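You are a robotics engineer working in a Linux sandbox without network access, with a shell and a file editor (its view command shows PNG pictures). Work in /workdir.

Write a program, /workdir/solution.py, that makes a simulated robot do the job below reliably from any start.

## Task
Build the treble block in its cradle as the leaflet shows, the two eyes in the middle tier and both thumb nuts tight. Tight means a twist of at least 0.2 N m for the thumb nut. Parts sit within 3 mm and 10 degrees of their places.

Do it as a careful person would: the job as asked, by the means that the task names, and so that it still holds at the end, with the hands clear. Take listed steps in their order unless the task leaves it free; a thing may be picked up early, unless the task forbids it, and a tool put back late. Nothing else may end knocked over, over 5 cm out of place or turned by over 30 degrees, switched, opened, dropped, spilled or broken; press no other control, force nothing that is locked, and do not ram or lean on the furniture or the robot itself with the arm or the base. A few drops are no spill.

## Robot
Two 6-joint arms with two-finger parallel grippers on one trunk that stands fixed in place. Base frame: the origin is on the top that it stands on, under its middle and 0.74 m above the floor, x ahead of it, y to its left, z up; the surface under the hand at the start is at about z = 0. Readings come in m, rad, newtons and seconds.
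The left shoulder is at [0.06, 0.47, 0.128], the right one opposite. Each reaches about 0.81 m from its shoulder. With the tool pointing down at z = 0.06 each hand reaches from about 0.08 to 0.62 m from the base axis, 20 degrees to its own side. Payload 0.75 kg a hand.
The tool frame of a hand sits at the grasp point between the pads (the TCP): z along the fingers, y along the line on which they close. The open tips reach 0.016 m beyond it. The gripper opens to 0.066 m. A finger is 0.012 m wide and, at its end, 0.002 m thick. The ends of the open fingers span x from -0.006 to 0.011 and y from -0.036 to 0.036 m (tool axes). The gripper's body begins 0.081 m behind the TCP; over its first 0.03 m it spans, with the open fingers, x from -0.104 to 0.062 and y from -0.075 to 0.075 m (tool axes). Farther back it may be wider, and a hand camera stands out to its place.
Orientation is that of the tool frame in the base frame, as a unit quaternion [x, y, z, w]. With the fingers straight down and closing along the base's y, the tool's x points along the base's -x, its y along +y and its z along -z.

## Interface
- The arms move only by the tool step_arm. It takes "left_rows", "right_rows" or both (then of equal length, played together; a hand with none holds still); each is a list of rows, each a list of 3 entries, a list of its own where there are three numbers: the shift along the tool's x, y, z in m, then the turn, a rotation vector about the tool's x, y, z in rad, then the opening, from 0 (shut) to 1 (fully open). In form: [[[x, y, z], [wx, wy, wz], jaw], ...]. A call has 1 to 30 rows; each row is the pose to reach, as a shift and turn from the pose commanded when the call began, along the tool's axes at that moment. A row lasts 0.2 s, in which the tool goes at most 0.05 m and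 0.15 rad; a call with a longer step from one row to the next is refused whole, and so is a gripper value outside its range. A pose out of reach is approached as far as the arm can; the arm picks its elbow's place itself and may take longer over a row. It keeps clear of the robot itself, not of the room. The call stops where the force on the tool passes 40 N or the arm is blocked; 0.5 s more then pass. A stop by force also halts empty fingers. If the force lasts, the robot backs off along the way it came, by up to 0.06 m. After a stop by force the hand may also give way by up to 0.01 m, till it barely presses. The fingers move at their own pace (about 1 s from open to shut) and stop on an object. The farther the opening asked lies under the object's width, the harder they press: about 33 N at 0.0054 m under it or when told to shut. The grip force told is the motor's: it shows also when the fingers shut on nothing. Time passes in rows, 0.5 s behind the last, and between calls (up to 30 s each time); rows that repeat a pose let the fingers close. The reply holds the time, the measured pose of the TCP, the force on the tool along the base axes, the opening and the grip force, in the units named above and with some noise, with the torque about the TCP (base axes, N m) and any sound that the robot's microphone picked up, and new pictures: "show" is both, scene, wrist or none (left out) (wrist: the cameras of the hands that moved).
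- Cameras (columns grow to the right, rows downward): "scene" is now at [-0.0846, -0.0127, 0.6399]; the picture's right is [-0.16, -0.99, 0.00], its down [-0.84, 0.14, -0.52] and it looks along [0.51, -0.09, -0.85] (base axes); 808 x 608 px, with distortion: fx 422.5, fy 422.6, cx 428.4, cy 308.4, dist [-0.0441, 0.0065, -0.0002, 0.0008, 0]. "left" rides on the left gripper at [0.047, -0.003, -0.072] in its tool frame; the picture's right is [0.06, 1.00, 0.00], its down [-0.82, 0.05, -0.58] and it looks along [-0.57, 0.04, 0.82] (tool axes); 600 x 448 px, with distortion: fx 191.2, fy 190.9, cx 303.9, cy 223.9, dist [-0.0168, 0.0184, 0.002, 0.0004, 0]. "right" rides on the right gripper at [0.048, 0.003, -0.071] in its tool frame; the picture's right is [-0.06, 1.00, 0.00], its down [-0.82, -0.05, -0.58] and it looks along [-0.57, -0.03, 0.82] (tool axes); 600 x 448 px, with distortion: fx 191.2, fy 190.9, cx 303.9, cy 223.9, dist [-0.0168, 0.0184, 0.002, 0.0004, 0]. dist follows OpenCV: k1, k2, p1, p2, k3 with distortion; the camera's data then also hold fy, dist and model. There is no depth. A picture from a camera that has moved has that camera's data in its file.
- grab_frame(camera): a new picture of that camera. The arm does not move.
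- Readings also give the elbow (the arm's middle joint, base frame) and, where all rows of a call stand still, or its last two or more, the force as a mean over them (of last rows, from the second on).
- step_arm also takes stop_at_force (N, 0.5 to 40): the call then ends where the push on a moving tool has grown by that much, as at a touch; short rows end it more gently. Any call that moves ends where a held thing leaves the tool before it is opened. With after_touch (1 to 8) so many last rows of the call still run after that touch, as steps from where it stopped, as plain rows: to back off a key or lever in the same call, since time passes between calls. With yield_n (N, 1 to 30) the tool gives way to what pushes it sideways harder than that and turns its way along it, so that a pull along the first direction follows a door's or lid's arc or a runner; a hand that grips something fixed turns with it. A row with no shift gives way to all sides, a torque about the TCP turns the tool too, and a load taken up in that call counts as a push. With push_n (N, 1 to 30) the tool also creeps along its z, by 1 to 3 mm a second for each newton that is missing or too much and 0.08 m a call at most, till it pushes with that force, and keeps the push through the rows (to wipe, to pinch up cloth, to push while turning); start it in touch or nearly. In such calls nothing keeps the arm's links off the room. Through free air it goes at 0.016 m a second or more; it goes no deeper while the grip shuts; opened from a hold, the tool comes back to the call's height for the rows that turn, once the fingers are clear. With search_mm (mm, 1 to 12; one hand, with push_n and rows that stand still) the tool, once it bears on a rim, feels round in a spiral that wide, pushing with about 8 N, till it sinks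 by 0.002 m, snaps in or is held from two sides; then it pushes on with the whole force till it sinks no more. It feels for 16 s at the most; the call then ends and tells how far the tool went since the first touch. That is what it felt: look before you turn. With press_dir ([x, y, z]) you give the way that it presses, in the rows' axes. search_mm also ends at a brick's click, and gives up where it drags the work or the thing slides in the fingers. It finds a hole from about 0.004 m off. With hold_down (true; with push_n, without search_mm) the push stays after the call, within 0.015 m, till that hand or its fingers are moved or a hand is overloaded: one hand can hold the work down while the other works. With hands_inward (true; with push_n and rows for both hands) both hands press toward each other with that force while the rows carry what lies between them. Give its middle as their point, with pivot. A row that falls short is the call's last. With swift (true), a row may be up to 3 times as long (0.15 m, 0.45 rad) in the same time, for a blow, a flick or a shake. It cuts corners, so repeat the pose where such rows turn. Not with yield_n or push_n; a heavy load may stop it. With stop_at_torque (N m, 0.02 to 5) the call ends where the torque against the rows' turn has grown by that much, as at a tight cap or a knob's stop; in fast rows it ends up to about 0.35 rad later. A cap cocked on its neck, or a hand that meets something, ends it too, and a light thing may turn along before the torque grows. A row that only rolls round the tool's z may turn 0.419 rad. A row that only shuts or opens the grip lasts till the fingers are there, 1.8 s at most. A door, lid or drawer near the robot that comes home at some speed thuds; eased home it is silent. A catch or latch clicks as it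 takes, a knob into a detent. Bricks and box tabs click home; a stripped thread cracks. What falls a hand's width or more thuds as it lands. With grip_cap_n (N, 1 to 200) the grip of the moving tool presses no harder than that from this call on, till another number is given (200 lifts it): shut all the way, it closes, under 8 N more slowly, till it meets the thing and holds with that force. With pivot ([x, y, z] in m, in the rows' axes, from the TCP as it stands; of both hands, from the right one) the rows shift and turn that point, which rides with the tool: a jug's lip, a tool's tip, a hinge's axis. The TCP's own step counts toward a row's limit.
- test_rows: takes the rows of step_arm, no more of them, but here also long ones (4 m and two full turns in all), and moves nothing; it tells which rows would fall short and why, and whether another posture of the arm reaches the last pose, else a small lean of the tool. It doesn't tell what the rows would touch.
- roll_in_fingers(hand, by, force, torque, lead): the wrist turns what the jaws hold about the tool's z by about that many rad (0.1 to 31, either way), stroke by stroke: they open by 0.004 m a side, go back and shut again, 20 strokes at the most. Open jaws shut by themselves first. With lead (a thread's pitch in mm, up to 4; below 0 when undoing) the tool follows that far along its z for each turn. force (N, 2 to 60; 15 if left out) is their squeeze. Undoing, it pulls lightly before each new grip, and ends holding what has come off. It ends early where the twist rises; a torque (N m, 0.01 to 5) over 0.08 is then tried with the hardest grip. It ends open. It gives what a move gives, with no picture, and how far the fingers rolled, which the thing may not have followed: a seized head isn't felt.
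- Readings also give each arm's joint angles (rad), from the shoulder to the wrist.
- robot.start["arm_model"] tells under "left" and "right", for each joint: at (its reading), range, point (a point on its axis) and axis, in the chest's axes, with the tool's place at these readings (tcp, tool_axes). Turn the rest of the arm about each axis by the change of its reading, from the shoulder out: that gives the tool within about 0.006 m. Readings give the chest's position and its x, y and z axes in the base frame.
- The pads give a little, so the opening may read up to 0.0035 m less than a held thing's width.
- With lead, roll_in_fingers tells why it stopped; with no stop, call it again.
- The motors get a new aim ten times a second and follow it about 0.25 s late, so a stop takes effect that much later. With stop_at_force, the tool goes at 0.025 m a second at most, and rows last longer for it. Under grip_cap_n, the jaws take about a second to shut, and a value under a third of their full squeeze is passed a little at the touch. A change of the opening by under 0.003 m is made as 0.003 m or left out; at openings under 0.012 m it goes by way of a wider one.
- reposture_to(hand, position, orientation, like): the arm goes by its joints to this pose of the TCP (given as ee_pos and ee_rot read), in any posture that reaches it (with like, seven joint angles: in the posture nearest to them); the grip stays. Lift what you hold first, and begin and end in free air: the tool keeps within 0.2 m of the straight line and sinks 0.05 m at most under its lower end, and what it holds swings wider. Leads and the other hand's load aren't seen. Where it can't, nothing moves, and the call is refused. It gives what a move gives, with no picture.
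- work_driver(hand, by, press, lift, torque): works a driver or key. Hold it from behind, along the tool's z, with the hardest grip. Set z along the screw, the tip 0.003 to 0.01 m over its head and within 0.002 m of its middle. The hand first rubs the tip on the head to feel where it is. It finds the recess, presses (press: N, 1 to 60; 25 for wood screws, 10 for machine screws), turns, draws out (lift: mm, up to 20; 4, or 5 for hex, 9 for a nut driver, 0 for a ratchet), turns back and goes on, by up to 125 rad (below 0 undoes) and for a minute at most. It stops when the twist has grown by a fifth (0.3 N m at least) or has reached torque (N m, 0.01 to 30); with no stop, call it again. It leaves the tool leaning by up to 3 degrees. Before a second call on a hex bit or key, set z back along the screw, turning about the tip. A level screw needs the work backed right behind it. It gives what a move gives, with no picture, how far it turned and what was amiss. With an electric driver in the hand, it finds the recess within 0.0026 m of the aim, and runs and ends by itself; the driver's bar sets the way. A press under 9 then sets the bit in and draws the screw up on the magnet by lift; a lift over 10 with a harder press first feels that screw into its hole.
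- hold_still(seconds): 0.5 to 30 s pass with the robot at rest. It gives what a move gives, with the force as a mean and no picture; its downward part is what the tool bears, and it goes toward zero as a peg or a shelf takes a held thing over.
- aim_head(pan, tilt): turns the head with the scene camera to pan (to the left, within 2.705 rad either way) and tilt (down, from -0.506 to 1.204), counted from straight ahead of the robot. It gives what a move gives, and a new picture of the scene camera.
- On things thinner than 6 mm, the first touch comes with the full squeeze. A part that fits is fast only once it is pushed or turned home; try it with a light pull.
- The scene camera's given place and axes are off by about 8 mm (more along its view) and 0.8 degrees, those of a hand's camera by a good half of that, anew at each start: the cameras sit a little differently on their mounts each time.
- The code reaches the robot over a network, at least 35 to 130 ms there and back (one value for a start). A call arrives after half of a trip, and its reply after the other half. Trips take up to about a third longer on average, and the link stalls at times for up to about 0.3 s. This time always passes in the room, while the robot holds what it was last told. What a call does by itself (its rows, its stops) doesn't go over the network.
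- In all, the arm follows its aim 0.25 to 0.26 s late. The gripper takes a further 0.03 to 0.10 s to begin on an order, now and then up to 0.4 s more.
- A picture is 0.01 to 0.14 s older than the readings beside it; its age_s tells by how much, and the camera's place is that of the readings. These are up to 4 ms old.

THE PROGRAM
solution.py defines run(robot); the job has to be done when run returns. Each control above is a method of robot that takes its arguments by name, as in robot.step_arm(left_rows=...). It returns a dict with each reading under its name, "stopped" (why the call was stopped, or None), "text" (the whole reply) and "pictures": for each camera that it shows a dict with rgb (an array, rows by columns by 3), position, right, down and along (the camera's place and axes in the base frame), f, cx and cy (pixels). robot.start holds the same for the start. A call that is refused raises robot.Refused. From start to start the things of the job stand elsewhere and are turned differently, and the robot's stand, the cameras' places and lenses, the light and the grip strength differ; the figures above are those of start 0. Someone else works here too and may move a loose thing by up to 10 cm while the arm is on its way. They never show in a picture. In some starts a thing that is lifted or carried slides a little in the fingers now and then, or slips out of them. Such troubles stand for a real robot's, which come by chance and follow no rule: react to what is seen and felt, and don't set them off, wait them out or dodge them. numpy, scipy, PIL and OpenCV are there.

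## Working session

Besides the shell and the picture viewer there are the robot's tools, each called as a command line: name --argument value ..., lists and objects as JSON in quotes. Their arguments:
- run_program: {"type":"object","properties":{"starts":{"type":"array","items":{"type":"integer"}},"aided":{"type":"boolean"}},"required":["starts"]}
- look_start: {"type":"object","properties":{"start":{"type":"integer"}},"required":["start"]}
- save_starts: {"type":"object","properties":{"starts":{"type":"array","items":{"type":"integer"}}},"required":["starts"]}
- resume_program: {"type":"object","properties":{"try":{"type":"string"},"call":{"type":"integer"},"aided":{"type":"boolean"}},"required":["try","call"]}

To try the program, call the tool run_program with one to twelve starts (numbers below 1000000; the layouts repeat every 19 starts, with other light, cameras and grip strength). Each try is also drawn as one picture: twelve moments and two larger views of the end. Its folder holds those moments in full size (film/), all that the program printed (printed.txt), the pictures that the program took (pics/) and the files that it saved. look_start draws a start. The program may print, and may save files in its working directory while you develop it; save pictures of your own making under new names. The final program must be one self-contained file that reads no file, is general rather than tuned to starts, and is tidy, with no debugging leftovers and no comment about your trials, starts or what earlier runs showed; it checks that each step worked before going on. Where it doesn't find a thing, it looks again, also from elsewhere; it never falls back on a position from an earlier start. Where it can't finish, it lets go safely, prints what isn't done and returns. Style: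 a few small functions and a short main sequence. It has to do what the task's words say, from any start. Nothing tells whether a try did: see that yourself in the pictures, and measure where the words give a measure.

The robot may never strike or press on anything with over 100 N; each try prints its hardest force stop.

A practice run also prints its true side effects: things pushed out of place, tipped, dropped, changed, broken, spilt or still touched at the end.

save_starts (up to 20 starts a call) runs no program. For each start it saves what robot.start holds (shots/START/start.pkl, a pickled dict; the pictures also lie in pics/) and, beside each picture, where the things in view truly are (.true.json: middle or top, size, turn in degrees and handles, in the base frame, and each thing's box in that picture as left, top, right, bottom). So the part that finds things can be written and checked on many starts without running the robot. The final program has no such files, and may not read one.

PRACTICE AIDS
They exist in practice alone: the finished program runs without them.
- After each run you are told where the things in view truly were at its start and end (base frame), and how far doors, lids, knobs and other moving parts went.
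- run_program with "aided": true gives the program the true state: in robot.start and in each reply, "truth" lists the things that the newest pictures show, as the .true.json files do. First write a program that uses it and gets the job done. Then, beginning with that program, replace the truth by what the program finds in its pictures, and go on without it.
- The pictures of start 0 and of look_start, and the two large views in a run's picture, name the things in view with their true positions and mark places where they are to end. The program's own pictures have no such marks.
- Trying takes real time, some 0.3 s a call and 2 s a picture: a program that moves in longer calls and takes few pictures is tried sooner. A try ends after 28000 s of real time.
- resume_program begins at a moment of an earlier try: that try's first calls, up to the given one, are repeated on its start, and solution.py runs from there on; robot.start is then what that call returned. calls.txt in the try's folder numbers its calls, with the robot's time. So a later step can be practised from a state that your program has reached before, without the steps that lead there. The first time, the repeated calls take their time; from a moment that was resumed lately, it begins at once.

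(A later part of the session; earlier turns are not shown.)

View /workdir/w/a.png

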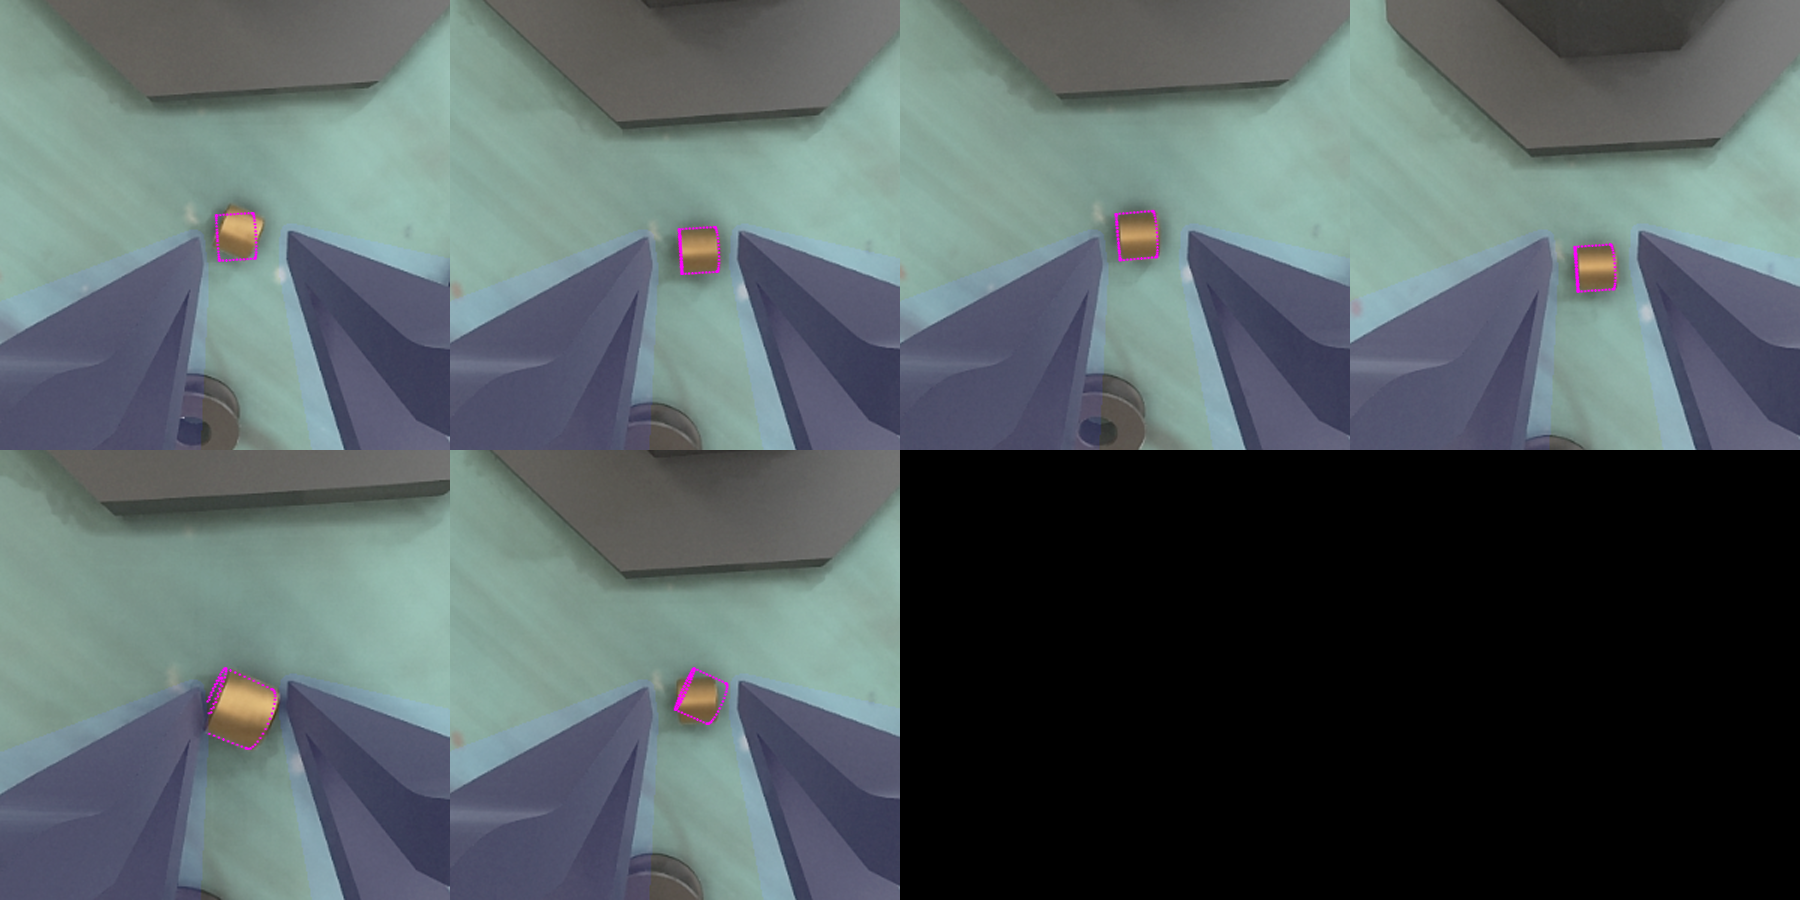

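```bash
cd /workdir; ls; wc -l s/*.py; cat mk
```

```text
__pycache__
mk
pics
runs
s
shots
solution.py
start0
w
  154 s/a_geo.py
  146 s/b_shapes.py
  287 s/c_view.py
  109 s/d_belief.py
  195 s/e_arm.py
  210 s/f_plan.py
  339 s/g_world.py
  386 s/h_work.py
   24 s/z_main.py
 1850 total
#!/bin/bash
cd /workdir
if [ "$1" = final ]; then cat s/[a-z]_*.py | grep -v '#DBG' > solution.py
else cat s/[a-z]_*.py w/log2.py > solution.py; fi
if [ "$1" = from ]; then python3 - "$2" "$3" <<'P'
import sys,glob,pickle,base64,zlib
d=glob.glob(f'runs/{sys.argv[1]}*/states.pkl')[0]; n,blob=pickle.load(open(d,'rb'))[int(sys.argv[2])]
open('solution.py','a').write(f"import base64,zlib\nRESUME=({n},zlib.decompress(base64.b64decode({base64.b64encode(zlib.compress(blob))!r}))); RESUME_STEP={sys.argv[2]}\n")
print(d.split('/')[1],'call',n)
P
fi
[ -n "$X" ] && echo "$X" >> solution.py
python3 -m py_compile solution.py
```

```bash
cd /workdir; cat s/a_geo.py s/b_shapes.py
```

```text
"""Builds the treble block in its cradle with two soft, roughly calibrated arms.

The head camera finds the parts. A sweep of the hand cameras then calibrates the arms, and every later
picture refines the arm, the parts and the grip in one filter. Lengths are in m; the shapes are in mm.
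"""
import itertools

import cv2
import numpy as np
from scipy.spatial.transform import Rotation

MM = 1e-3
UP = np.array([0, 0, 1.0])
SIDES = {"left": 1, "right": -1}


class Failure(Exception):
    """The job cannot be finished."""


class Trouble(Failure):
    """A step has not worked, but may be tried again."""


class Stopped(Trouble):
    """The robot has cut a move short."""


# ---------------------------------------------------------------- poses

def pose(R=np.eye(3), p=(0, 0, 0)):
    T = np.eye(4)
    T[:3, :3], T[:3, 3] = R, p
    return T


def turn(axis, angle):
    i, j = (axis + 1) % 3, (axis + 2) % 3
    R = np.eye(3)
    R[i, i] = R[j, j] = np.cos(angle)
    R[j, i] = np.sin(angle)
    R[i, j] = -R[j, i]
    return R


def flat(x=0, y=0, yaw=0, z=0):
    return pose(turn(2, yaw), (x, y, z))


def shifted(T, by):
    return pose(T[:3, :3], T[:3, 3] + by)


def inv(T):
    return pose(T[:3, :3].T, -T[:3, :3].T @ T[:3, 3])


def apply(T, points):
    return points @ T[:3, :3].T + T[:3, 3]


def twist(x):
    return pose(Rotation.from_rotvec(x[3:]).as_matrix(), x[:3])


def untwist(T):
    return np.r_[T[:3, 3], Rotation.from_matrix(T[:3, :3]).as_rotvec()]


def adjoint(T):
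    R = T[:3, :3]
    return np.block([[R, np.cross(T[:3, 3], R.T).T], [np.zeros((3, 3)), R]])


def yaw_of(T):
    return np.arctan2(T[1, 0], T[0, 0])


def tilt_of(T):
    return np.arccos(np.clip(T[2, 2], -1, 1))


def upright(T, z=0):
    return flat(T[0, 3], T[1, 3], yaw_of(T), z)


def spread(shift, angle):
    """Standard deviations of a pose from mm and mrad, each one number or three."""
    return np.r_[np.broadcast_to(shift, 3), np.broadcast_to(angle, 3)] * 1e-3


def gap(A, B):
    return np.hypot(*(A[:2, 3] - B[:2, 3]))


# ---------------------------------------------------------------- arm kinematics

UPPER_ARM, FOREARM, HAND = np.array([0.05955, 0, 0.3]), 0.3, 0.1997
LOWEST = np.array([-2.9, -1.7, 0.34, -2.9, 0.25, -2.95])
HIGHEST = np.array([2.9, 1.15, 2.9, 2.9, 2.14, 2.95])
FLANGE = turn(1, np.pi / 2)
DOWN = np.diag([-1.0, 1, -1])


def shoulder(side):
    return np.array([0.06, 0.47 * SIDES[side], 0.128])


def chain(q, side):
    """The tool's pose, and the axis of each joint with a point on it."""
    R0 = turn(2, q[0])
    R1 = R0 @ turn(1, q[1])
    R2 = R1 @ turn(1, q[2] - np.pi / 2)
    R3 = R2 @ turn(0, q[3])
    R5 = R3 @ turn(1, q[4]) @ turn(0, q[5])
    root = shoulder(side)
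    elbow = root + R1 @ UPPER_ARM
    wrist = elbow + R2[:, 0] * FOREARM
    axes = np.array([UP, R0[:, 1], R0[:, 1], R2[:, 0], R3[:, 1], R5[:, 0]])
    return pose(R5 @ FLANGE, wrist + R5[:, 0] * HAND), axes, np.array([root, root, elbow, wrist, wrist, wrist])


def forward(q, side):
    return chain(q, side)[0]


def inverse(T, side):
    """Joint angles for a tool pose, elbow up. Out of reach, the arm comes out fully stretched."""
    wrist = T[:3, 3] - T[:3, 2] * HAND - shoulder(side)
    upper, kink = np.linalg.norm(UPPER_ARM), np.arctan2(UPPER_ARM[0], UPPER_ARM[2])
    bend = np.arccos(np.clip((wrist @ wrist - upper ** 2 - FOREARM ** 2) / (2 * upper * FOREARM), -1, 1))
    q0 = np.arctan2(wrist[1], wrist[0])
    q1 = np.arctan2(np.hypot(*wrist[:2]), wrist[2]) - kink
    q1 -= np.arctan2(FOREARM * np.sin(bend), upper + FOREARM * np.cos(bend))
    M = (turn(2, q0) @ turn(1, q1 + bend + kink - np.pi / 2)).T @ T[:3, :3] @ FLANGE.T
    return np.array([q0, q1, bend + kink, np.arctan2(M[1, 0], -M[2, 0]),
                     np.arccos(np.clip(M[0, 0], -1, 1)), np.arctan2(M[0, 1], M[0, 2])])


def room_to_limits(q):
    return min((q - LOWEST).min(), (HIGHEST - q).min())


def weight_torques(q, side):
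    """What the arm's own weight asks of each joint, N m."""
    T, axes, at = chain(q, side)
    links = ((1, 0.8, 0.25 * at[1] + 0.75 * at[2]), (2, 0.33, 0.65 * at[2] + 0.35 * at[3]),
             (3, 0.41, 0.16 * at[2] + 0.84 * at[3]), (5, 0.715, apply(T, np.array([-0.008, 0, -0.1]))))
    torques = np.zeros(6)
    for joint, mass, middle in links:
        arm = middle - at[:joint + 1]
        torques[:joint + 1] += 9.81 * mass * (arm[:, 0] * axes[:joint + 1, 1] - arm[:, 1] * axes[:joint + 1, 0])
    return torques


# ---------------------------------------------------------------- shapes

def oval(a, b, power=2.0, x=0, y=0, span=np.pi, n=48):
    angle = np.linspace(-span, span, n, endpoint=span < np.pi)
    c, s = np.cos(angle), np.sin(angle)
    r = (abs(c) ** power + abs(s) ** power) ** (-1 / power)
    return np.c_[x + a * r * c, y + b * r * s]


def circle(r, x=0, y=0):
    return oval(r, r, 2, x, y)


def box(a, b, x=0):
    return np.array([[x + a, b], [x - a, b], [x - a, -b], [x + a, -b]], float)


def oval_end(a, b, power, cut):
    return oval(a, b, power, span=np.arctan2((1 - (cut / a) ** power) ** (1 / power), cut / a), n=33)


class Prism:
    """An outline with holes, drawn up from z0 to z1, with points and tangents along its rims."""

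    def __init__(self, loops, z0, z1, top, side=None, walls=None, foot=True):
        self.loops = [np.array(loop) * MM for loop in loops]
        self.z0, self.z1, self.top, self.side, self.walls = z0 * MM, z1 * MM, top, side, walls
        self.middle = (self.loops[0].min(0) + self.loops[0].max(0)) / 2
        self.radius = np.linalg.norm(self.loops[0] - self.middle, axis=1).max()
        rims = [self.rim(loop, self.z1) for loop in self.loops]
        self.rims = np.vstack(rims + [self.rim(self.loops[0], self.z0 + 0.7 * MM)] * foot)
        self.corner = self.middle - self.radius - 0.3 * MM
        solid = np.zeros((int(2 * self.radius / 1e-4) + 8,) * 2, np.uint8)
        cv2.fillPoly(solid, [np.round((loop - self.corner) / 1e-4).astype(np.int32) for loop in self.loops], 1)
        self.solid = cv2.erode(solid, np.ones((5, 5))) > 0

    @staticmethod
    def rim(loop, z):
        step = np.roll(loop, -1, 0) - loop
        length = np.linalg.norm(step, axis=1)
        run = np.r_[0, np.cumsum(length)]
        n = int(run[-1] / (1.5 * MM))
        at = (np.arange(n) + 0.5) * run[-1] / n
        i = np.searchsorted(run, at) - 1
        along = step[i] / length[i, None]
        return np.c_[loop[i] + (at - run[i])[:, None] * along, np.full(n, z), along, np.zeros(n)]

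    def outline(self, scale=1.0):
        """The outer loop at the top, then at the foot."""
        loop = self.middle + (self.loops[0] - self.middle) * scale
        return np.vstack([np.c_[loop, np.full(len(loop), z)] for z in (self.z1, self.z0)])

    def edges(self, eye):
        """Rows of point and tangent, with the upright edges as they show from the eye."""
        if not self.walls:
            return self.rims
        corners = self.loops[0]
        if self.walls == "round":
            d = eye[:2] - self.middle
            angle = np.arctan2(d[1], d[0]) + np.array([1, -1]) * np.arccos(min(1, self.radius / np.hypot(*d)))
            corners = self.middle + self.radius * np.c_[np.cos(angle), np.sin(angle)]
        z = np.arange(self.z0 + MM, self.z1, 1.5 * MM)
        lines = np.c_[np.repeat(corners, len(z), 0), np.tile(z, len(corners)), np.tile(UP, (len(z) * len(corners), 1))]
        return np.vstack([self.rims, lines])

    def hides(self, points, eye):
        """Whether the prism lies between each point and the eye."""
        ray, off = eye - points + 1e-9, points[:, :2] - self.middle
        through = (np.array([[self.z0 + 1e-4], [self.z1 - 1e-4]]) - points[:, 2]) / ray[:, 2]
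        square = (ray[:, :2] ** 2).sum(1)
        nearest = -(off * ray[:, :2]).sum(1) / square
        half = np.sqrt(np.maximum(nearest ** 2 - ((off ** 2).sum(1) - self.radius ** 2) / square, 0))
        enter = np.maximum(np.maximum(through.min(0), nearest - half), 0)
        leave = np.minimum(np.minimum(through.max(0), nearest + half), 1)
        hidden = leave > enter
        t = enter[hidden, None] + (leave - enter)[hidden, None] * np.linspace(0.04, 0.96, 9)
        cell = (points[hidden, None, :2] + t[..., None] * ray[hidden, None, :2] - self.corner) / 1e-4 + 0.5
        hidden[hidden] = self.solid[cell[..., 1].astype(int), cell[..., 0].astype(int)].any(1)
        return hidden


BOLT = 46
BOARD, CHEEK_TOP, POST_TOP, STUD_TOP = 12 * MM, 12 * MM, 96 * MM, 109 * MM


def make_shapes():
    plate = oval(63, 29, 2.78, n=96)
    holes = [box(5, 5, BOLT), box(5, 5, -BOLT), circle(6.5)]
    spacer = [oval_end(63, 29, 2.78, 35) - [BOLT, 0], box(5, 5)]
    jaw = np.vstack([oval_end(63.8, 29.8, 2.78, 30), [[30, 36], [80, 36], [80, -36], [30, -36]]])

    def eye(inner, outer):
        x = outer + 14.4
        return [Prism([circle(outer, x), circle(inner, x)], 3.8, 12.6, "steel"),
                Prism([circle(outer - 2, x), circle(inner + 2, x)], 12.6, 14.7, "steel", foot=False),
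                Prism(spacer, 0, 16.3, "steel", "mirror")]

    return {
        "cradle": [Prism([box(90, 55)], 0, 11.5, "board", "board")]
        + [Prism([jaw * s], 12, 18, "blue") for s in (1, -1)]
        + [Prism([circle(3.7, x, y)], 12, 12.3, None, foot=False) for x in (75.1, -75.1) for y in (44.1, -44.1)],
        "bolted cheek": [Prism([plate], 0, 11.1, "oak", "oak"), Prism([circle(6)], 12, 94.4, "post", "post", "round")]
        + [Prism([box(4.5, 4.5, x)], 12, 94, "post", "post", "flat") for x in (BOLT, -BOLT)]
        + [Prism([circle(3, x)], 94, 106.8, None, None, "round", False) for x in (BOLT, -BOLT)],
        "partition": [Prism([plate] + holes, 0, 9.3, "oak", "oak")],
        "strapped cheek": [Prism([plate], 0, 9.9, "oak", "oak"),
                           Prism([oval(55.5, 10.6, 7.5, n=96)] + holes, 10, 13.9, "steel", foot=False)],
        "wooden spacer": [Prism(spacer, 0, 16.3, "red", "red")],
        "small eye": eye(6.5, 14), "large eye": eye(13, 21),
        "bush": [Prism([circle(9.7), circle(6.8)], 0, 16, "brass", "brass", "round")],
        "sheave": [Prism([circle(25.85), circle(10.75)], 0, 15.5, "dark", "dark")],
        "nut": [Prism([circle(12.4), circle(3.6)], 3, 13, "brass", "brass", "round")],
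    }


SHAPES = make_shapes()
BODIES = {kind: np.vstack([prism.outline(scale) for prism in prisms for scale in (1, 0.7, 0.35)])
          for kind, prisms in SHAPES.items()}
ONE_WAY_UP = ("bolted cheek", "strapped cheek", "nut")
LOOKS_ALIKE = {"cradle": 2, "bolted cheek": 2, "partition": 2, "strapped cheek": 2, "wooden spacer": 1,
               "small eye": 1, "large eye": 1, "bush": 24, "sheave": 24, "nut": 24}  # times in a full turn
FINGER = ((16, -3.5, 8.5, 2), (0, -8, 13, 8), (-20, -14, 19, 17), (-40, -21, 26, 23), (-55, -26, 30, 24),
          (-81, -19, 24, 24))  # sections: z, x from, x to, thickness
HAND_BOXES = (((-19, -75, -108), (25, 75, -77)), ((24, -10, -90), (65, 10, -67)), ((-50, -22, -140), (25, 22, -85)),
              ((-104, -26, -140), (-50, 26, -92)), ((-30, -30, -230), (30, 30, -140)))


def hand_cloud():
    """Points on the fingers when shut, the way each moves as they open, and points on the rest of the hand."""
    sections, fingers, body = np.array(FINGER[::-1], float), [], []
    for z in np.r_[16:-20:-3, -20:-82:-5]:
        x0, x1, thick = (np.interp(z, sections[:, 0], sections[:, k]) for k in (1, 2, 3))
        ring = box((x1 - x0) / 2, thick / 2, (x0 + x1) / 2) + [0, thick / 2]
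        for a, b in zip(ring, np.roll(ring, 1, 0)):
            fingers += [[*p, z] for p in np.linspace(a, b, int(np.hypot(*(b - a)) / 5) + 1, endpoint=False)]
    for (low, high), step in zip(HAND_BOXES, (5, 5, 8, 8, 15)):
        grid = np.stack(np.meshgrid(*[np.linspace(a, b, (b - a) // step + 2) for a, b in zip(low, high)]), -1)
        body.append(grid[(np.isclose(grid, low) | np.isclose(grid, high)).any(-1)])
    fingers, body = np.array(fingers), np.vstack(body)
    points = np.vstack([fingers, fingers * [1, -1, 1], body]) * MM
    return points, np.outer(np.repeat([0.5, -0.5, 0], [len(fingers), len(fingers), len(body)]), [0, 1, 0])


HAND_POINTS, HAND_SPREAD = hand_cloud()
```

```bash
cd /workdir; cat s/c_view.py s/d_belief.py
```

```text
# ---------------------------------------------------------------- pictures

class View:
    """A picture with its lens; free marks what the robot does not hide."""

    def __init__(self, picture):
        self.rgb = picture["rgb"].astype(np.float32)
        self.focal, self.centre = np.array([picture["f"], picture["fy"]]), np.array([picture["cx"], picture["cy"]])
        self.lens = picture["dist"]
        axes = np.c_[picture["right"], picture["down"], picture["along"]]
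        self.told = pose(Rotation.from_matrix(axes).as_matrix(), picture["position"])
        self.free = np.ones(self.rgb.shape[:2], np.uint8)
        self.grain = None

    def pixels(self, points):
        x, y = (np.clip(points[..., k] / np.maximum(points[..., 2], 1e-4), -2.5, 2.5) for k in (0, 1))
        k1, k2, p1, p2, k3 = self.lens
        r = x * x + y * y
        bulge = 1 + r * (k1 + r * (k2 + r * k3))
        bent = [x * bulge + 2 * p1 * x * y + p2 * (r + 2 * x * x), y * bulge + p1 * (r + 2 * y * y) + 2 * p2 * x * y]
        return np.stack(bent, -1) * self.focal + self.centre

    def shows(self, points):
        uv = self.pixels(points)
        inside = (points[..., 2] > 0.02) & ((uv > 3) & (uv < np.array(self.free.shape[::-1]) - 4)).all(-1)
        inside[inside] = self.free[uv[inside][:, 1].astype(int), uv[inside][:, 0].astype(int)] > 0
        return inside

    def cover(self, points, margin):
        """Marks the hull of these points as hidden."""
        hull = cv2.convexHull(self.pixels(points).astype(np.int32))
        cv2.fillConvexPoly(self.free, hull, 0)
        cv2.polylines(self.free, [hull], True, 0, 2 * margin)

    def across(self, points, tangents):
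        """For edge points: pixel, normal, and how the pixel moves along the normal as the point moves."""
        uv = self.pixels(points)
        slope = np.stack([self.pixels(points + 1e-5 * e) - uv for e in np.eye(3)], -1) / 1e-5
        along = np.einsum("nij,nj->ni", slope, tangents) + 1e-9
        normal = along[:, ::-1] * [-1, 1] / np.linalg.norm(along, axis=1)[:, None]
        return uv, normal, np.einsum("ni,nij->nj", normal, slope), np.linalg.norm(along, axis=1) * 1.5 * MM

    def nearest_edge(self, uv, normal, reach):
        """How far along each normal the picture has an edge, and how clear that is."""
        steps = np.arange(-reach - 1, reach + 1.01, 0.5)
        line, aside = uv[:, None] + steps[:, None] * normal[:, None], (normal[:, ::-1] * [1, -1])[:, None]
        profile = sum(cv2.remap(self.rgb, (line + k * aside).astype(np.float32), None, cv2.INTER_CUBIC,
                                borderMode=cv2.BORDER_REPLICATE) for k in (-0.8, 0, 0.8)) / 3
        rise = np.linalg.norm(profile[:, 2:] - profile[:, :-2], axis=2)
        steps, mid = steps[2:-2], rise[:, 1:-1]
        score = ((mid >= rise[:, :-2]) & (mid > rise[:, 2:])) * mid / (mid + 25) * np.exp(-0.85 * (steps / reach) ** 2)
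        rows, best = np.arange(len(uv)), score.argmax(1)
        a, b, c = (rise[rows, best + k] for k in range(3))
        found = score[rows, best] > 0
        return steps[best] + found * 0.25 * (a - c) / np.minimum(a - 2 * b + c, -1e-6), found * b * b / (b * b + 225)

    def best_shift(self, uv, normal, reach):
        """The shift of these edge points that lays them best on edges of their own direction, and its score."""
        if self.grain is None:
            soft = cv2.GaussianBlur(self.rgb, (0, 0), 0.8)
            gx, gy = cv2.Sobel(soft, -1, 1, 0) / 8, cv2.Sobel(soft, -1, 0, 1) / 8
            grain = np.dstack([(gx * gx - gy * gy).sum(2), 2 * (gx * gy).sum(2)])
            grain *= (self.free / ((gx * gx + gy * gy).sum(2) + 64))[..., None]
            self.grain = cv2.GaussianBlur(grain, (0, 0), 0.8)
        some = np.linspace(0, len(uv) - 1, min(200, len(uv))).astype(int)
        shifts = np.mgrid[-reach:reach + 1, -reach:reach + 1].reshape(2, -1).T
        grain = cv2.remap(self.grain, (uv[some] + shifts[:, None]).astype(np.float32), None, cv2.INTER_LINEAR)
        nx, ny = normal[some].T
        score = (grain[..., 0] * (nx * nx - ny * ny) + grain[..., 1] * 2 * nx * ny).mean(1)
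        return shifts[score.argmax()], score.max()


def visible_edges(view, kind, T, others=()):
    """The edges of a thing at T in the camera's frame that neither it nor the others (kind, pose) hide."""
    eye = inv(T)[:3, 3]
    edges = np.vstack([prism.edges(eye) for prism in SHAPES[kind]])
    edges = edges[view.shows(apply(T, edges[:, :3]))]
    for other, at in [(kind, T), *others]:
        back = inv(at)
        for prism in SHAPES[other]:
            edges = edges[~prism.hides(apply(back @ T, edges[:, :3]), back[:3, 3])]
    return edges


def edge_evidence(view, edges, T, reach):
    """Normal equations for a small motion of the thing in its own frame, and the share of edges that fit."""
    uv, normal, slope, length = view.across(apply(T, edges[:, :3]), edges[:, 3:] @ T[:3, :3].T)
    miss, clear = view.nearest_edge(uv, normal, reach)
    slope = slope @ T[:3, :3]
    rows = np.c_[slope, np.cross(edges[:, :3], slope)]
    weight = clear * np.minimum(1, length / 2) / (1 + (miss * 3 / reach) ** 2)
    return rows.T @ (rows * weight[:, None]), rows.T @ (weight * miss), np.mean((abs(miss) < 0.8) & (clear > 0.15))


def fit_edges(shots, kind, T, give, reaches, others=()):
    """Moves a thing, by about give at a time, till its edges fit the shots (view, camera). Returns pose and share."""
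    give = give * [1, 1, 1, 1, 1, LOOKS_ALIKE[kind] < 3] + 1e-6
    for reach in reaches:
        found = []
        for view, camera in shots:
            back = inv(camera)
            edges = visible_edges(view, kind, back @ T, [(other, back @ at) for other, at in others])
            if len(edges) >= 20:
                found.append(edge_evidence(view, edges, back @ T, reach))
        if not found:
            return T, 0
        H, g, shares = map(sum, zip(*found))
        T = T @ twist(np.linalg.solve(H + np.diag(give ** -2), g))
    return T, shares / max(len(found), min(len(shots), 2))


def fit_level(shots, kind, T, z=0, others=()):
    T, share = fit_edges(shots, kind, upright(T, z), spread((10, 10, 0), (0, 0, 100)), (4, 3, 2, 2), others)
    return upright(T, z), share


def spot_evidence(view, T, point, uv, sigma):
    """Normal equations for a point of the thing that shows at pixel uv."""
    at = apply(T, point)
    slope = np.stack([view.pixels(at + 1e-5 * e) - view.pixels(at) for e in T[:3, :3].T], -1) / 1e-5
    rows = np.c_[slope, np.cross(point, slope)] / sigma
    return rows.T @ rows, rows.T @ (uv - view.pixels(at)) / sigma


# ---------------------------------------------------------------- finding things by colour and outline

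CELL = 1.5 * MM
TABLE = np.array([[0.0, -0.76], [0.8, 0.76]])
SIGHT_LEVEL = 8 * MM
# Mean and spread of log red/green, log blue/green and log brightness, each counted from the table's.
MATERIALS = {"table": ((0.01, 0, -0.05), (0.05, 0.035, 0.2)), "oak": ((0.5, -0.41, -0.15), (0.07, 0.09, 0.28)),
             "board": ((0.38, -0.19, 0), (0.05, 0.05, 0.2)), "blue": ((0.15, 0.14, -0.2), (0.05, 0.05, 0.25)),
             "red": ((0.57, -0.14, -0.5), (0.13, 0.08, 0.38)), "dark": ((0.29, 0.015, -0.78), (0.07, 0.04, 0.28)),
             "steel": ((0.25, 0.025, -0.05), (0.06, 0.045, 0.32)), "mirror": ((0.06, 0.02, -0.5), (0.09, 0.04, 0.22)),
             "brass": ((0.4, -0.42, -0.66), (0.12, 0.15, 0.33)), "post": ((0.17, -0.06, -0.56), (0.11, 0.07, 0.2))}


class TableMap:
    """A picture redrawn as if from straight above, with how well each cell suits each material (-1 to 1)."""

    def __init__(self, view, camera, bounds=TABLE):
        self.eye = camera[:3, 3]
        x, y = np.meshgrid(*[np.arange(a, b, CELL) for a, b in TABLE.T])
        points = apply(inv(camera), np.dstack([x, y, np.full(x.shape, SIGHT_LEVEL)]))
        near = np.hypot(x - self.eye[0], y - self.eye[1]) < 1.7 * self.eye[2]
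        self.seen = near & (x < bounds[1, 0]) & (y > bounds[0, 1]) & (y < bounds[1, 1])
        self.seen &= (np.hypot(x - 0.06, abs(y) - 0.47) > 0.1) & (np.hypot(x, y) > 0.06)
        self.seen[self.seen] = view.shows(points[self.seen])
        uv = np.zeros((*x.shape, 2), np.float32)
        uv[self.seen] = view.pixels(points[self.seen])
        log = np.log(cv2.remap(view.rgb, uv, None, cv2.INTER_LINEAR) + 8)
        bare = self.seen & (log[..., 1] - log[..., 0] > 0.12)
        log -= np.median(log[bare], 0) if bare.any() else 0
        self.colour = np.dstack([log[..., 0] - log[..., 1], log[..., 2] - log[..., 1], log.mean(2)])
        colours = self.colour[self.seen]
        far = {name: (((colours - mean) / spread) ** 2).sum(1) for name, (mean, spread) in MATERIALS.items()}
        least = np.minimum(np.min(list(far.values()), 0), 12)
        self.suits = {name: np.zeros(x.shape, np.float32) for name in far}
        for name in far:
            self.suits[name][self.seen] = 2 * np.exp((least - far[name]) / 6) - 1
        self.suits["post"] = np.max([self.suits["post"], self.suits["steel"], np.minimum(self.suits["oak"], 0)], 0)
        self.stuff = self.seen & (self.suits["table"] < 0)

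    def furniture(self):
        """The table's bounds, and the corners of the leaflet, which leans back from a notch in the bare top."""
        bare = cv2.erode((self.suits["table"] > 0.5).astype(np.uint8), np.ones((5, 5)))
        _, labels, stats, _ = cv2.connectedComponentsWithStats(bare)
        bare = labels == 1 + stats[1:, cv2.CC_STAT_AREA].argmax()
        bounds = TABLE[0] + np.percentile(np.argwhere(bare)[:, ::-1], [0.2, 99.8], axis=0) * CELL
        y = TABLE[0, 1] + np.arange(len(bare)) * CELL
        far = TABLE[0, 0] + (bare * np.arange(bare.shape[1])).max(1) * CELL
        notch = (far < bounds[1, 0] - 0.1) & (abs(y - bounds[:, 1].mean()) < 0.36)
        if notch.sum() * CELL < 0.3:
            raise Trouble("the leaflet is not in sight")
        foot = np.median(far[notch]) + 0.008
        return bounds, np.array([[foot + back, side, z] for back, z in ((0, 0), (0.155, 0.26))
                                 for side in np.percentile(y[notch & (far < foot + 0.02)], [0.5, 99.5])])

    def cells(self, points):
        """Where points in the room show on the map."""
        drop = (self.eye[2] - SIGHT_LEVEL) / np.maximum(self.eye[2] - points[:, 2:], 0.02)
        return (self.eye[:2] + (points[:, :2] - self.eye[:2]) * drop - TABLE[0]) / CELL

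    def stencil(self, kind, T):
        """A mask for each material of the thing, the cell of their corner, and the whole outline."""
        def cells(loop, z):
            return self.cells(apply(T, np.c_[loop, np.full(len(loop), z)]))
        faces = []
        for prism in SHAPES[kind]:
            top = [cells(loop, prism.z1) for loop in prism.loops]
            if prism.side:
                both = np.vstack([top[0], cells(prism.loops[0], prism.z0)]).astype(np.float32)
                faces.append((prism.side, cv2.convexHull(both)[:, 0]))
            faces += [(prism.top, top[0])] + [(None, hole) for hole in top[1:]]
        corner = np.floor(np.vstack([face for _, face in faces]).min(0)).astype(int)
        size = np.ceil(np.vstack([face for _, face in faces]).max(0)).astype(int) - corner + 1
        names, label = [None, *MATERIALS], np.full(size[::-1], -1, np.int16)
        for name, face in faces:
            face = [np.round((face - corner) * 16).astype(np.int32)]
            cv2.fillPoly(label, face, names.index(name), shift=4)
            cv2.polylines(label, face, True, 0, shift=4)
        used = {name for name, _ in faces if name}
        return {name: (label == names.index(name)).astype(np.float32) for name in used}, corner, label >= 0

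    @staticmethod
    def window(image, corner, shape):
        rows, columns = (np.arange(corner[1 - k], corner[1 - k] + shape[k]) for k in (0, 1))
        return image.take(rows, 0, mode="clip").take(columns, 1, mode="clip")

    def match(self, kind, T, reach):
        """The best place for a thing within reach cells of T: summed score, mean score and pose."""
        masks, corner, outline = self.stencil(kind, T)
        shape = np.array(outline.shape) + 2 * reach[::-1]
        score = sum(cv2.matchTemplate(self.window(self.suits[name], corner - reach, shape), mask, cv2.TM_CCORR)
                    for name, mask in masks.items())
        _, best, _, at = cv2.minMaxLoc(score)
        return best, best / sum(mask.sum() for mask in masks.values()), shifted(T, np.r_[(at - reach) * CELL, 0])

    def best_fit(self, kind, middle, reach):
        alike = LOOKS_ALIKE[kind]
        yaws = np.arange(0, 2 * np.pi / alike, np.radians(15))
        best = max((self.match(kind, flat(*middle, yaw), reach) for yaw in yaws), key=lambda fit: fit[0])
        for step in np.radians([6, 3]):
            turns = (-step, 0, step) if alike < 3 else (0,)
            best = max((self.match(kind, best[2] @ flat(yaw=t), np.array([4, 4])) for t in turns), key=lambda f: f[0])
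        return best

    def inside(self, rows, columns):
        return np.clip(rows, 0, len(self.seen) - 1), np.clip(columns, 0, self.seen.shape[1] - 1)

    def strike(self, kind, T):
        """Takes a thing off the map. Returns the share of bare table in what shows around it."""
        _, corner, outline = self.stencil(kind, T)
        wide, snug = (cv2.dilate(np.pad(outline, 6).astype(np.uint8), np.ones((n, n))) > 0 for n in (13, 3))
        ring = self.window(self.suits["table"], corner - 6, wide.shape)[wide & ~snug]
        rows, columns = np.nonzero(snug)
        cells = self.inside(rows + corner[1] - 6, columns + corner[0] - 6)
        self.stuff[cells] = False
        for name in MATERIALS:
            self.suits[name][cells] = 0 if name == "table" else -0.3
        return (ring > 0).sum() / max(1, (ring != 0).sum())

    def things(self, kinds):
        """Kind, pose and score of whatever lies on the table and has not been struck off."""
        found = []
        solid = cv2.morphologyEx(self.stuff.astype(np.uint8), cv2.MORPH_OPEN, np.ones((3, 3)))
        count, labels = cv2.connectedComponents(cv2.dilate(solid, np.ones((3, 3))))
        for patch in (labels == n for n in range(1, count)):
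            while True:
                fits = []
                for kind in kinds:
                    main = max(SHAPES[kind], key=lambda prism: prism.radius)
                    cells = np.argwhere(patch & (self.suits[main.top] > 0.3))[:, ::-1]
                    if len(cells) > 0.25 * cv2.contourArea((main.loops[0] / CELL).astype(np.float32)):
                        middle = TABLE[0] + (cells.min(0) + cells.max(0)) / 2 * CELL
                        fits.append((*self.best_fit(kind, middle, np.ptp(cells, axis=0) // 2 + 8), kind))
                fits = [fit for fit in fits if fit[1] > 0.42]
                if not fits:
                    break
                _, score, T, kind = max(fits, key=lambda fit: fit[0] * fit[1] ** 0.5)
                if self.strike(kind, T) > 0.3:
                    found.append((kind, T, score))
        return found

    def explain(self, things):
        """Takes known things off the map, but for the cells in which something else shows on top of them."""
        explained = np.zeros(self.seen.shape, bool)
        for kind, T in things:
            masks, corner, _ = self.stencil(kind, T)
            for name, mask in masks.items():
                rows, columns = np.nonzero(cv2.dilate(np.pad(mask, 2), np.ones((5, 5))))
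                cells = self.inside(rows + corner[1] - 2, columns + corner[0] - 2)
                explained[cells] |= self.suits[name][cells] > 0
        self.suits["brass"] = np.maximum(self.suits["brass"], 0.6 * self.suits["oak"])  # so it looks in bright light
        self.suits["mirror"] = np.minimum(self.suits["mirror"], 0)  # shadows look the same
        for suit in self.suits.values():
            suit[explained] = np.minimum(suit[explained], 0)

    def blobs(self, kind):
        """The middles of the patches that have the colour of this kind of part, the nearest to its size first."""
        main = max(SHAPES[kind], key=lambda prism: prism.radius)
        share = cv2.blur((self.suits[main.top] > 0.3).astype(np.float32), (5, 5))
        _, _, stats, middles = cv2.connectedComponentsWithStats((share > 0.35).astype(np.uint8))
        size = stats[1:, cv2.CC_STAT_AREA] / cv2.contourArea((main.loops[0] / CELL).astype(np.float32))
        return [np.r_[TABLE[0] + middles[1 + k] * CELL, SIGHT_LEVEL] for k in np.argsort(abs(np.log(size)))
                if size[k] > 0.3]

# ---------------------------------------------------------------- what is known, and how well

LYING = spread((15, 15, 0.05), (0.3, 0.3, 200))


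class Belief:
    """A Kalman filter over poses and joint errors, six numbers to each unknown."""

    def __init__(self):
        self.unknowns, self.P = [], np.zeros((0, 0))

    def slot(self, unknown):
        k = 6 * self.unknowns.index(unknown)
        return slice(k, k + 6)

    def doubt(self, unknown, sigma, keep=0.0):
        """Adds doubt about an unknown; keep is the share that stays of what was known."""
        if unknown not in self.unknowns:
            self.unknowns.append(unknown)
            self.P = np.pad(self.P, (0, 6))
        k = self.slot(unknown)
        self.P[k] *= keep
        self.P[:, k] *= keep
        self.P[k, k] += np.diag(sigma ** 2) if sigma.ndim == 1 else sigma @ sigma.T

    def slopes(self, links, thing):
        """How the thing moves before the camera, in its own frame, as each unknown changes."""
        J = np.zeros((6, len(self.P)))
        back = inv(thing.place())
        for unknown, frame, gear in links:
            J[:, self.slot(unknown)] -= adjoint(back @ frame) @ gear
        for unknown, frame, gear in thing.links():
            J[:, self.slot(unknown)] += adjoint(back @ frame) @ gear
        return J

    def attach(self, thing, arm):
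        """From now on the thing's pose counts from this arm's tool."""
        F = np.eye(len(self.P))
        F[self.slot(thing)] = self.slopes(arm.links(), thing)
        self.P = F @ self.P @ F.T
        thing.T, thing.holder, arm.load = inv(arm.tool()) @ thing.T, arm, thing

    def update(self, camera, evidence, rounds):
        """Takes in evidence(round), a list of (thing, H, g), anew in each round as the unknowns move."""
        moved = np.zeros(len(self.P))
        floor = np.diag(spread(0.1, 2) ** 2)
        for step in rounds:
            H, g, links = np.zeros_like(self.P), np.zeros(len(self.P)), camera.links()
            for thing, H1, g1 in evidence(step):
                J = self.slopes(links, thing)
                capped = J.T @ np.linalg.inv(np.eye(6) + H1 @ floor)
                H, g = H + capped @ H1 @ J, g + capped @ g1
            blend = np.eye(len(H)) + self.P @ H
            change = np.linalg.solve(blend, self.P @ g - moved)
            moved += change
            for unknown, part in zip(self.unknowns, change.reshape(-1, 6)):
                unknown.change(part)
        self.P = np.linalg.solve(blend, self.P)
        self.P = (self.P + self.P.T) / 2


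class Error:
    """Six numbers by which a model is off."""

    def __init__(self, sigma):
        self.sigma, self.value = sigma, np.zeros(6)

    def change(self, by):
        self.value = self.value + by


class Thing:
    """A part. Its pose T counts from the base, or from the tool while an arm holds it."""

    def __init__(self, kind, T):
        self.kind, self.T, self.holder, self.built, self.share = kind, T, None, False, 1.0

    def change(self, by):
        self.T = self.T @ twist(by * [1, 1, 1, 1, 1, LOOKS_ALIKE[self.kind] < 3])

    def place(self):
        return self.holder.tool() @ self.T if self.holder else self.T

    def links(self):
        return (self.holder.links() if self.holder else []) + [(self, self.place(), np.eye(6))]


class Camera:
    """A camera on an arm, or on the head, with the error of its mount."""

    def __init__(self, name, arm=None):
        self.name, self.arm, self.mount = name, arm, None
        self.error = Error(spread(6, 10) if arm is None else spread(4, 6))

    def place(self):
        return (self.arm.tool() if self.arm else np.eye(4)) @ self.mount @ twist(self.error.value)

    def links(self):
        return (self.arm.links() if self.arm else []) + [(self.error, self.place(), np.eye(6))]

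    def view(self, reply):
        view = View(reply["pictures"][self.name])
        if self.arm is None:
            self.mount = view.told
        elif self.mount is None:
            self.mount = inv(forward(self.arm.q, self.name)) @ view.told
        return view
```

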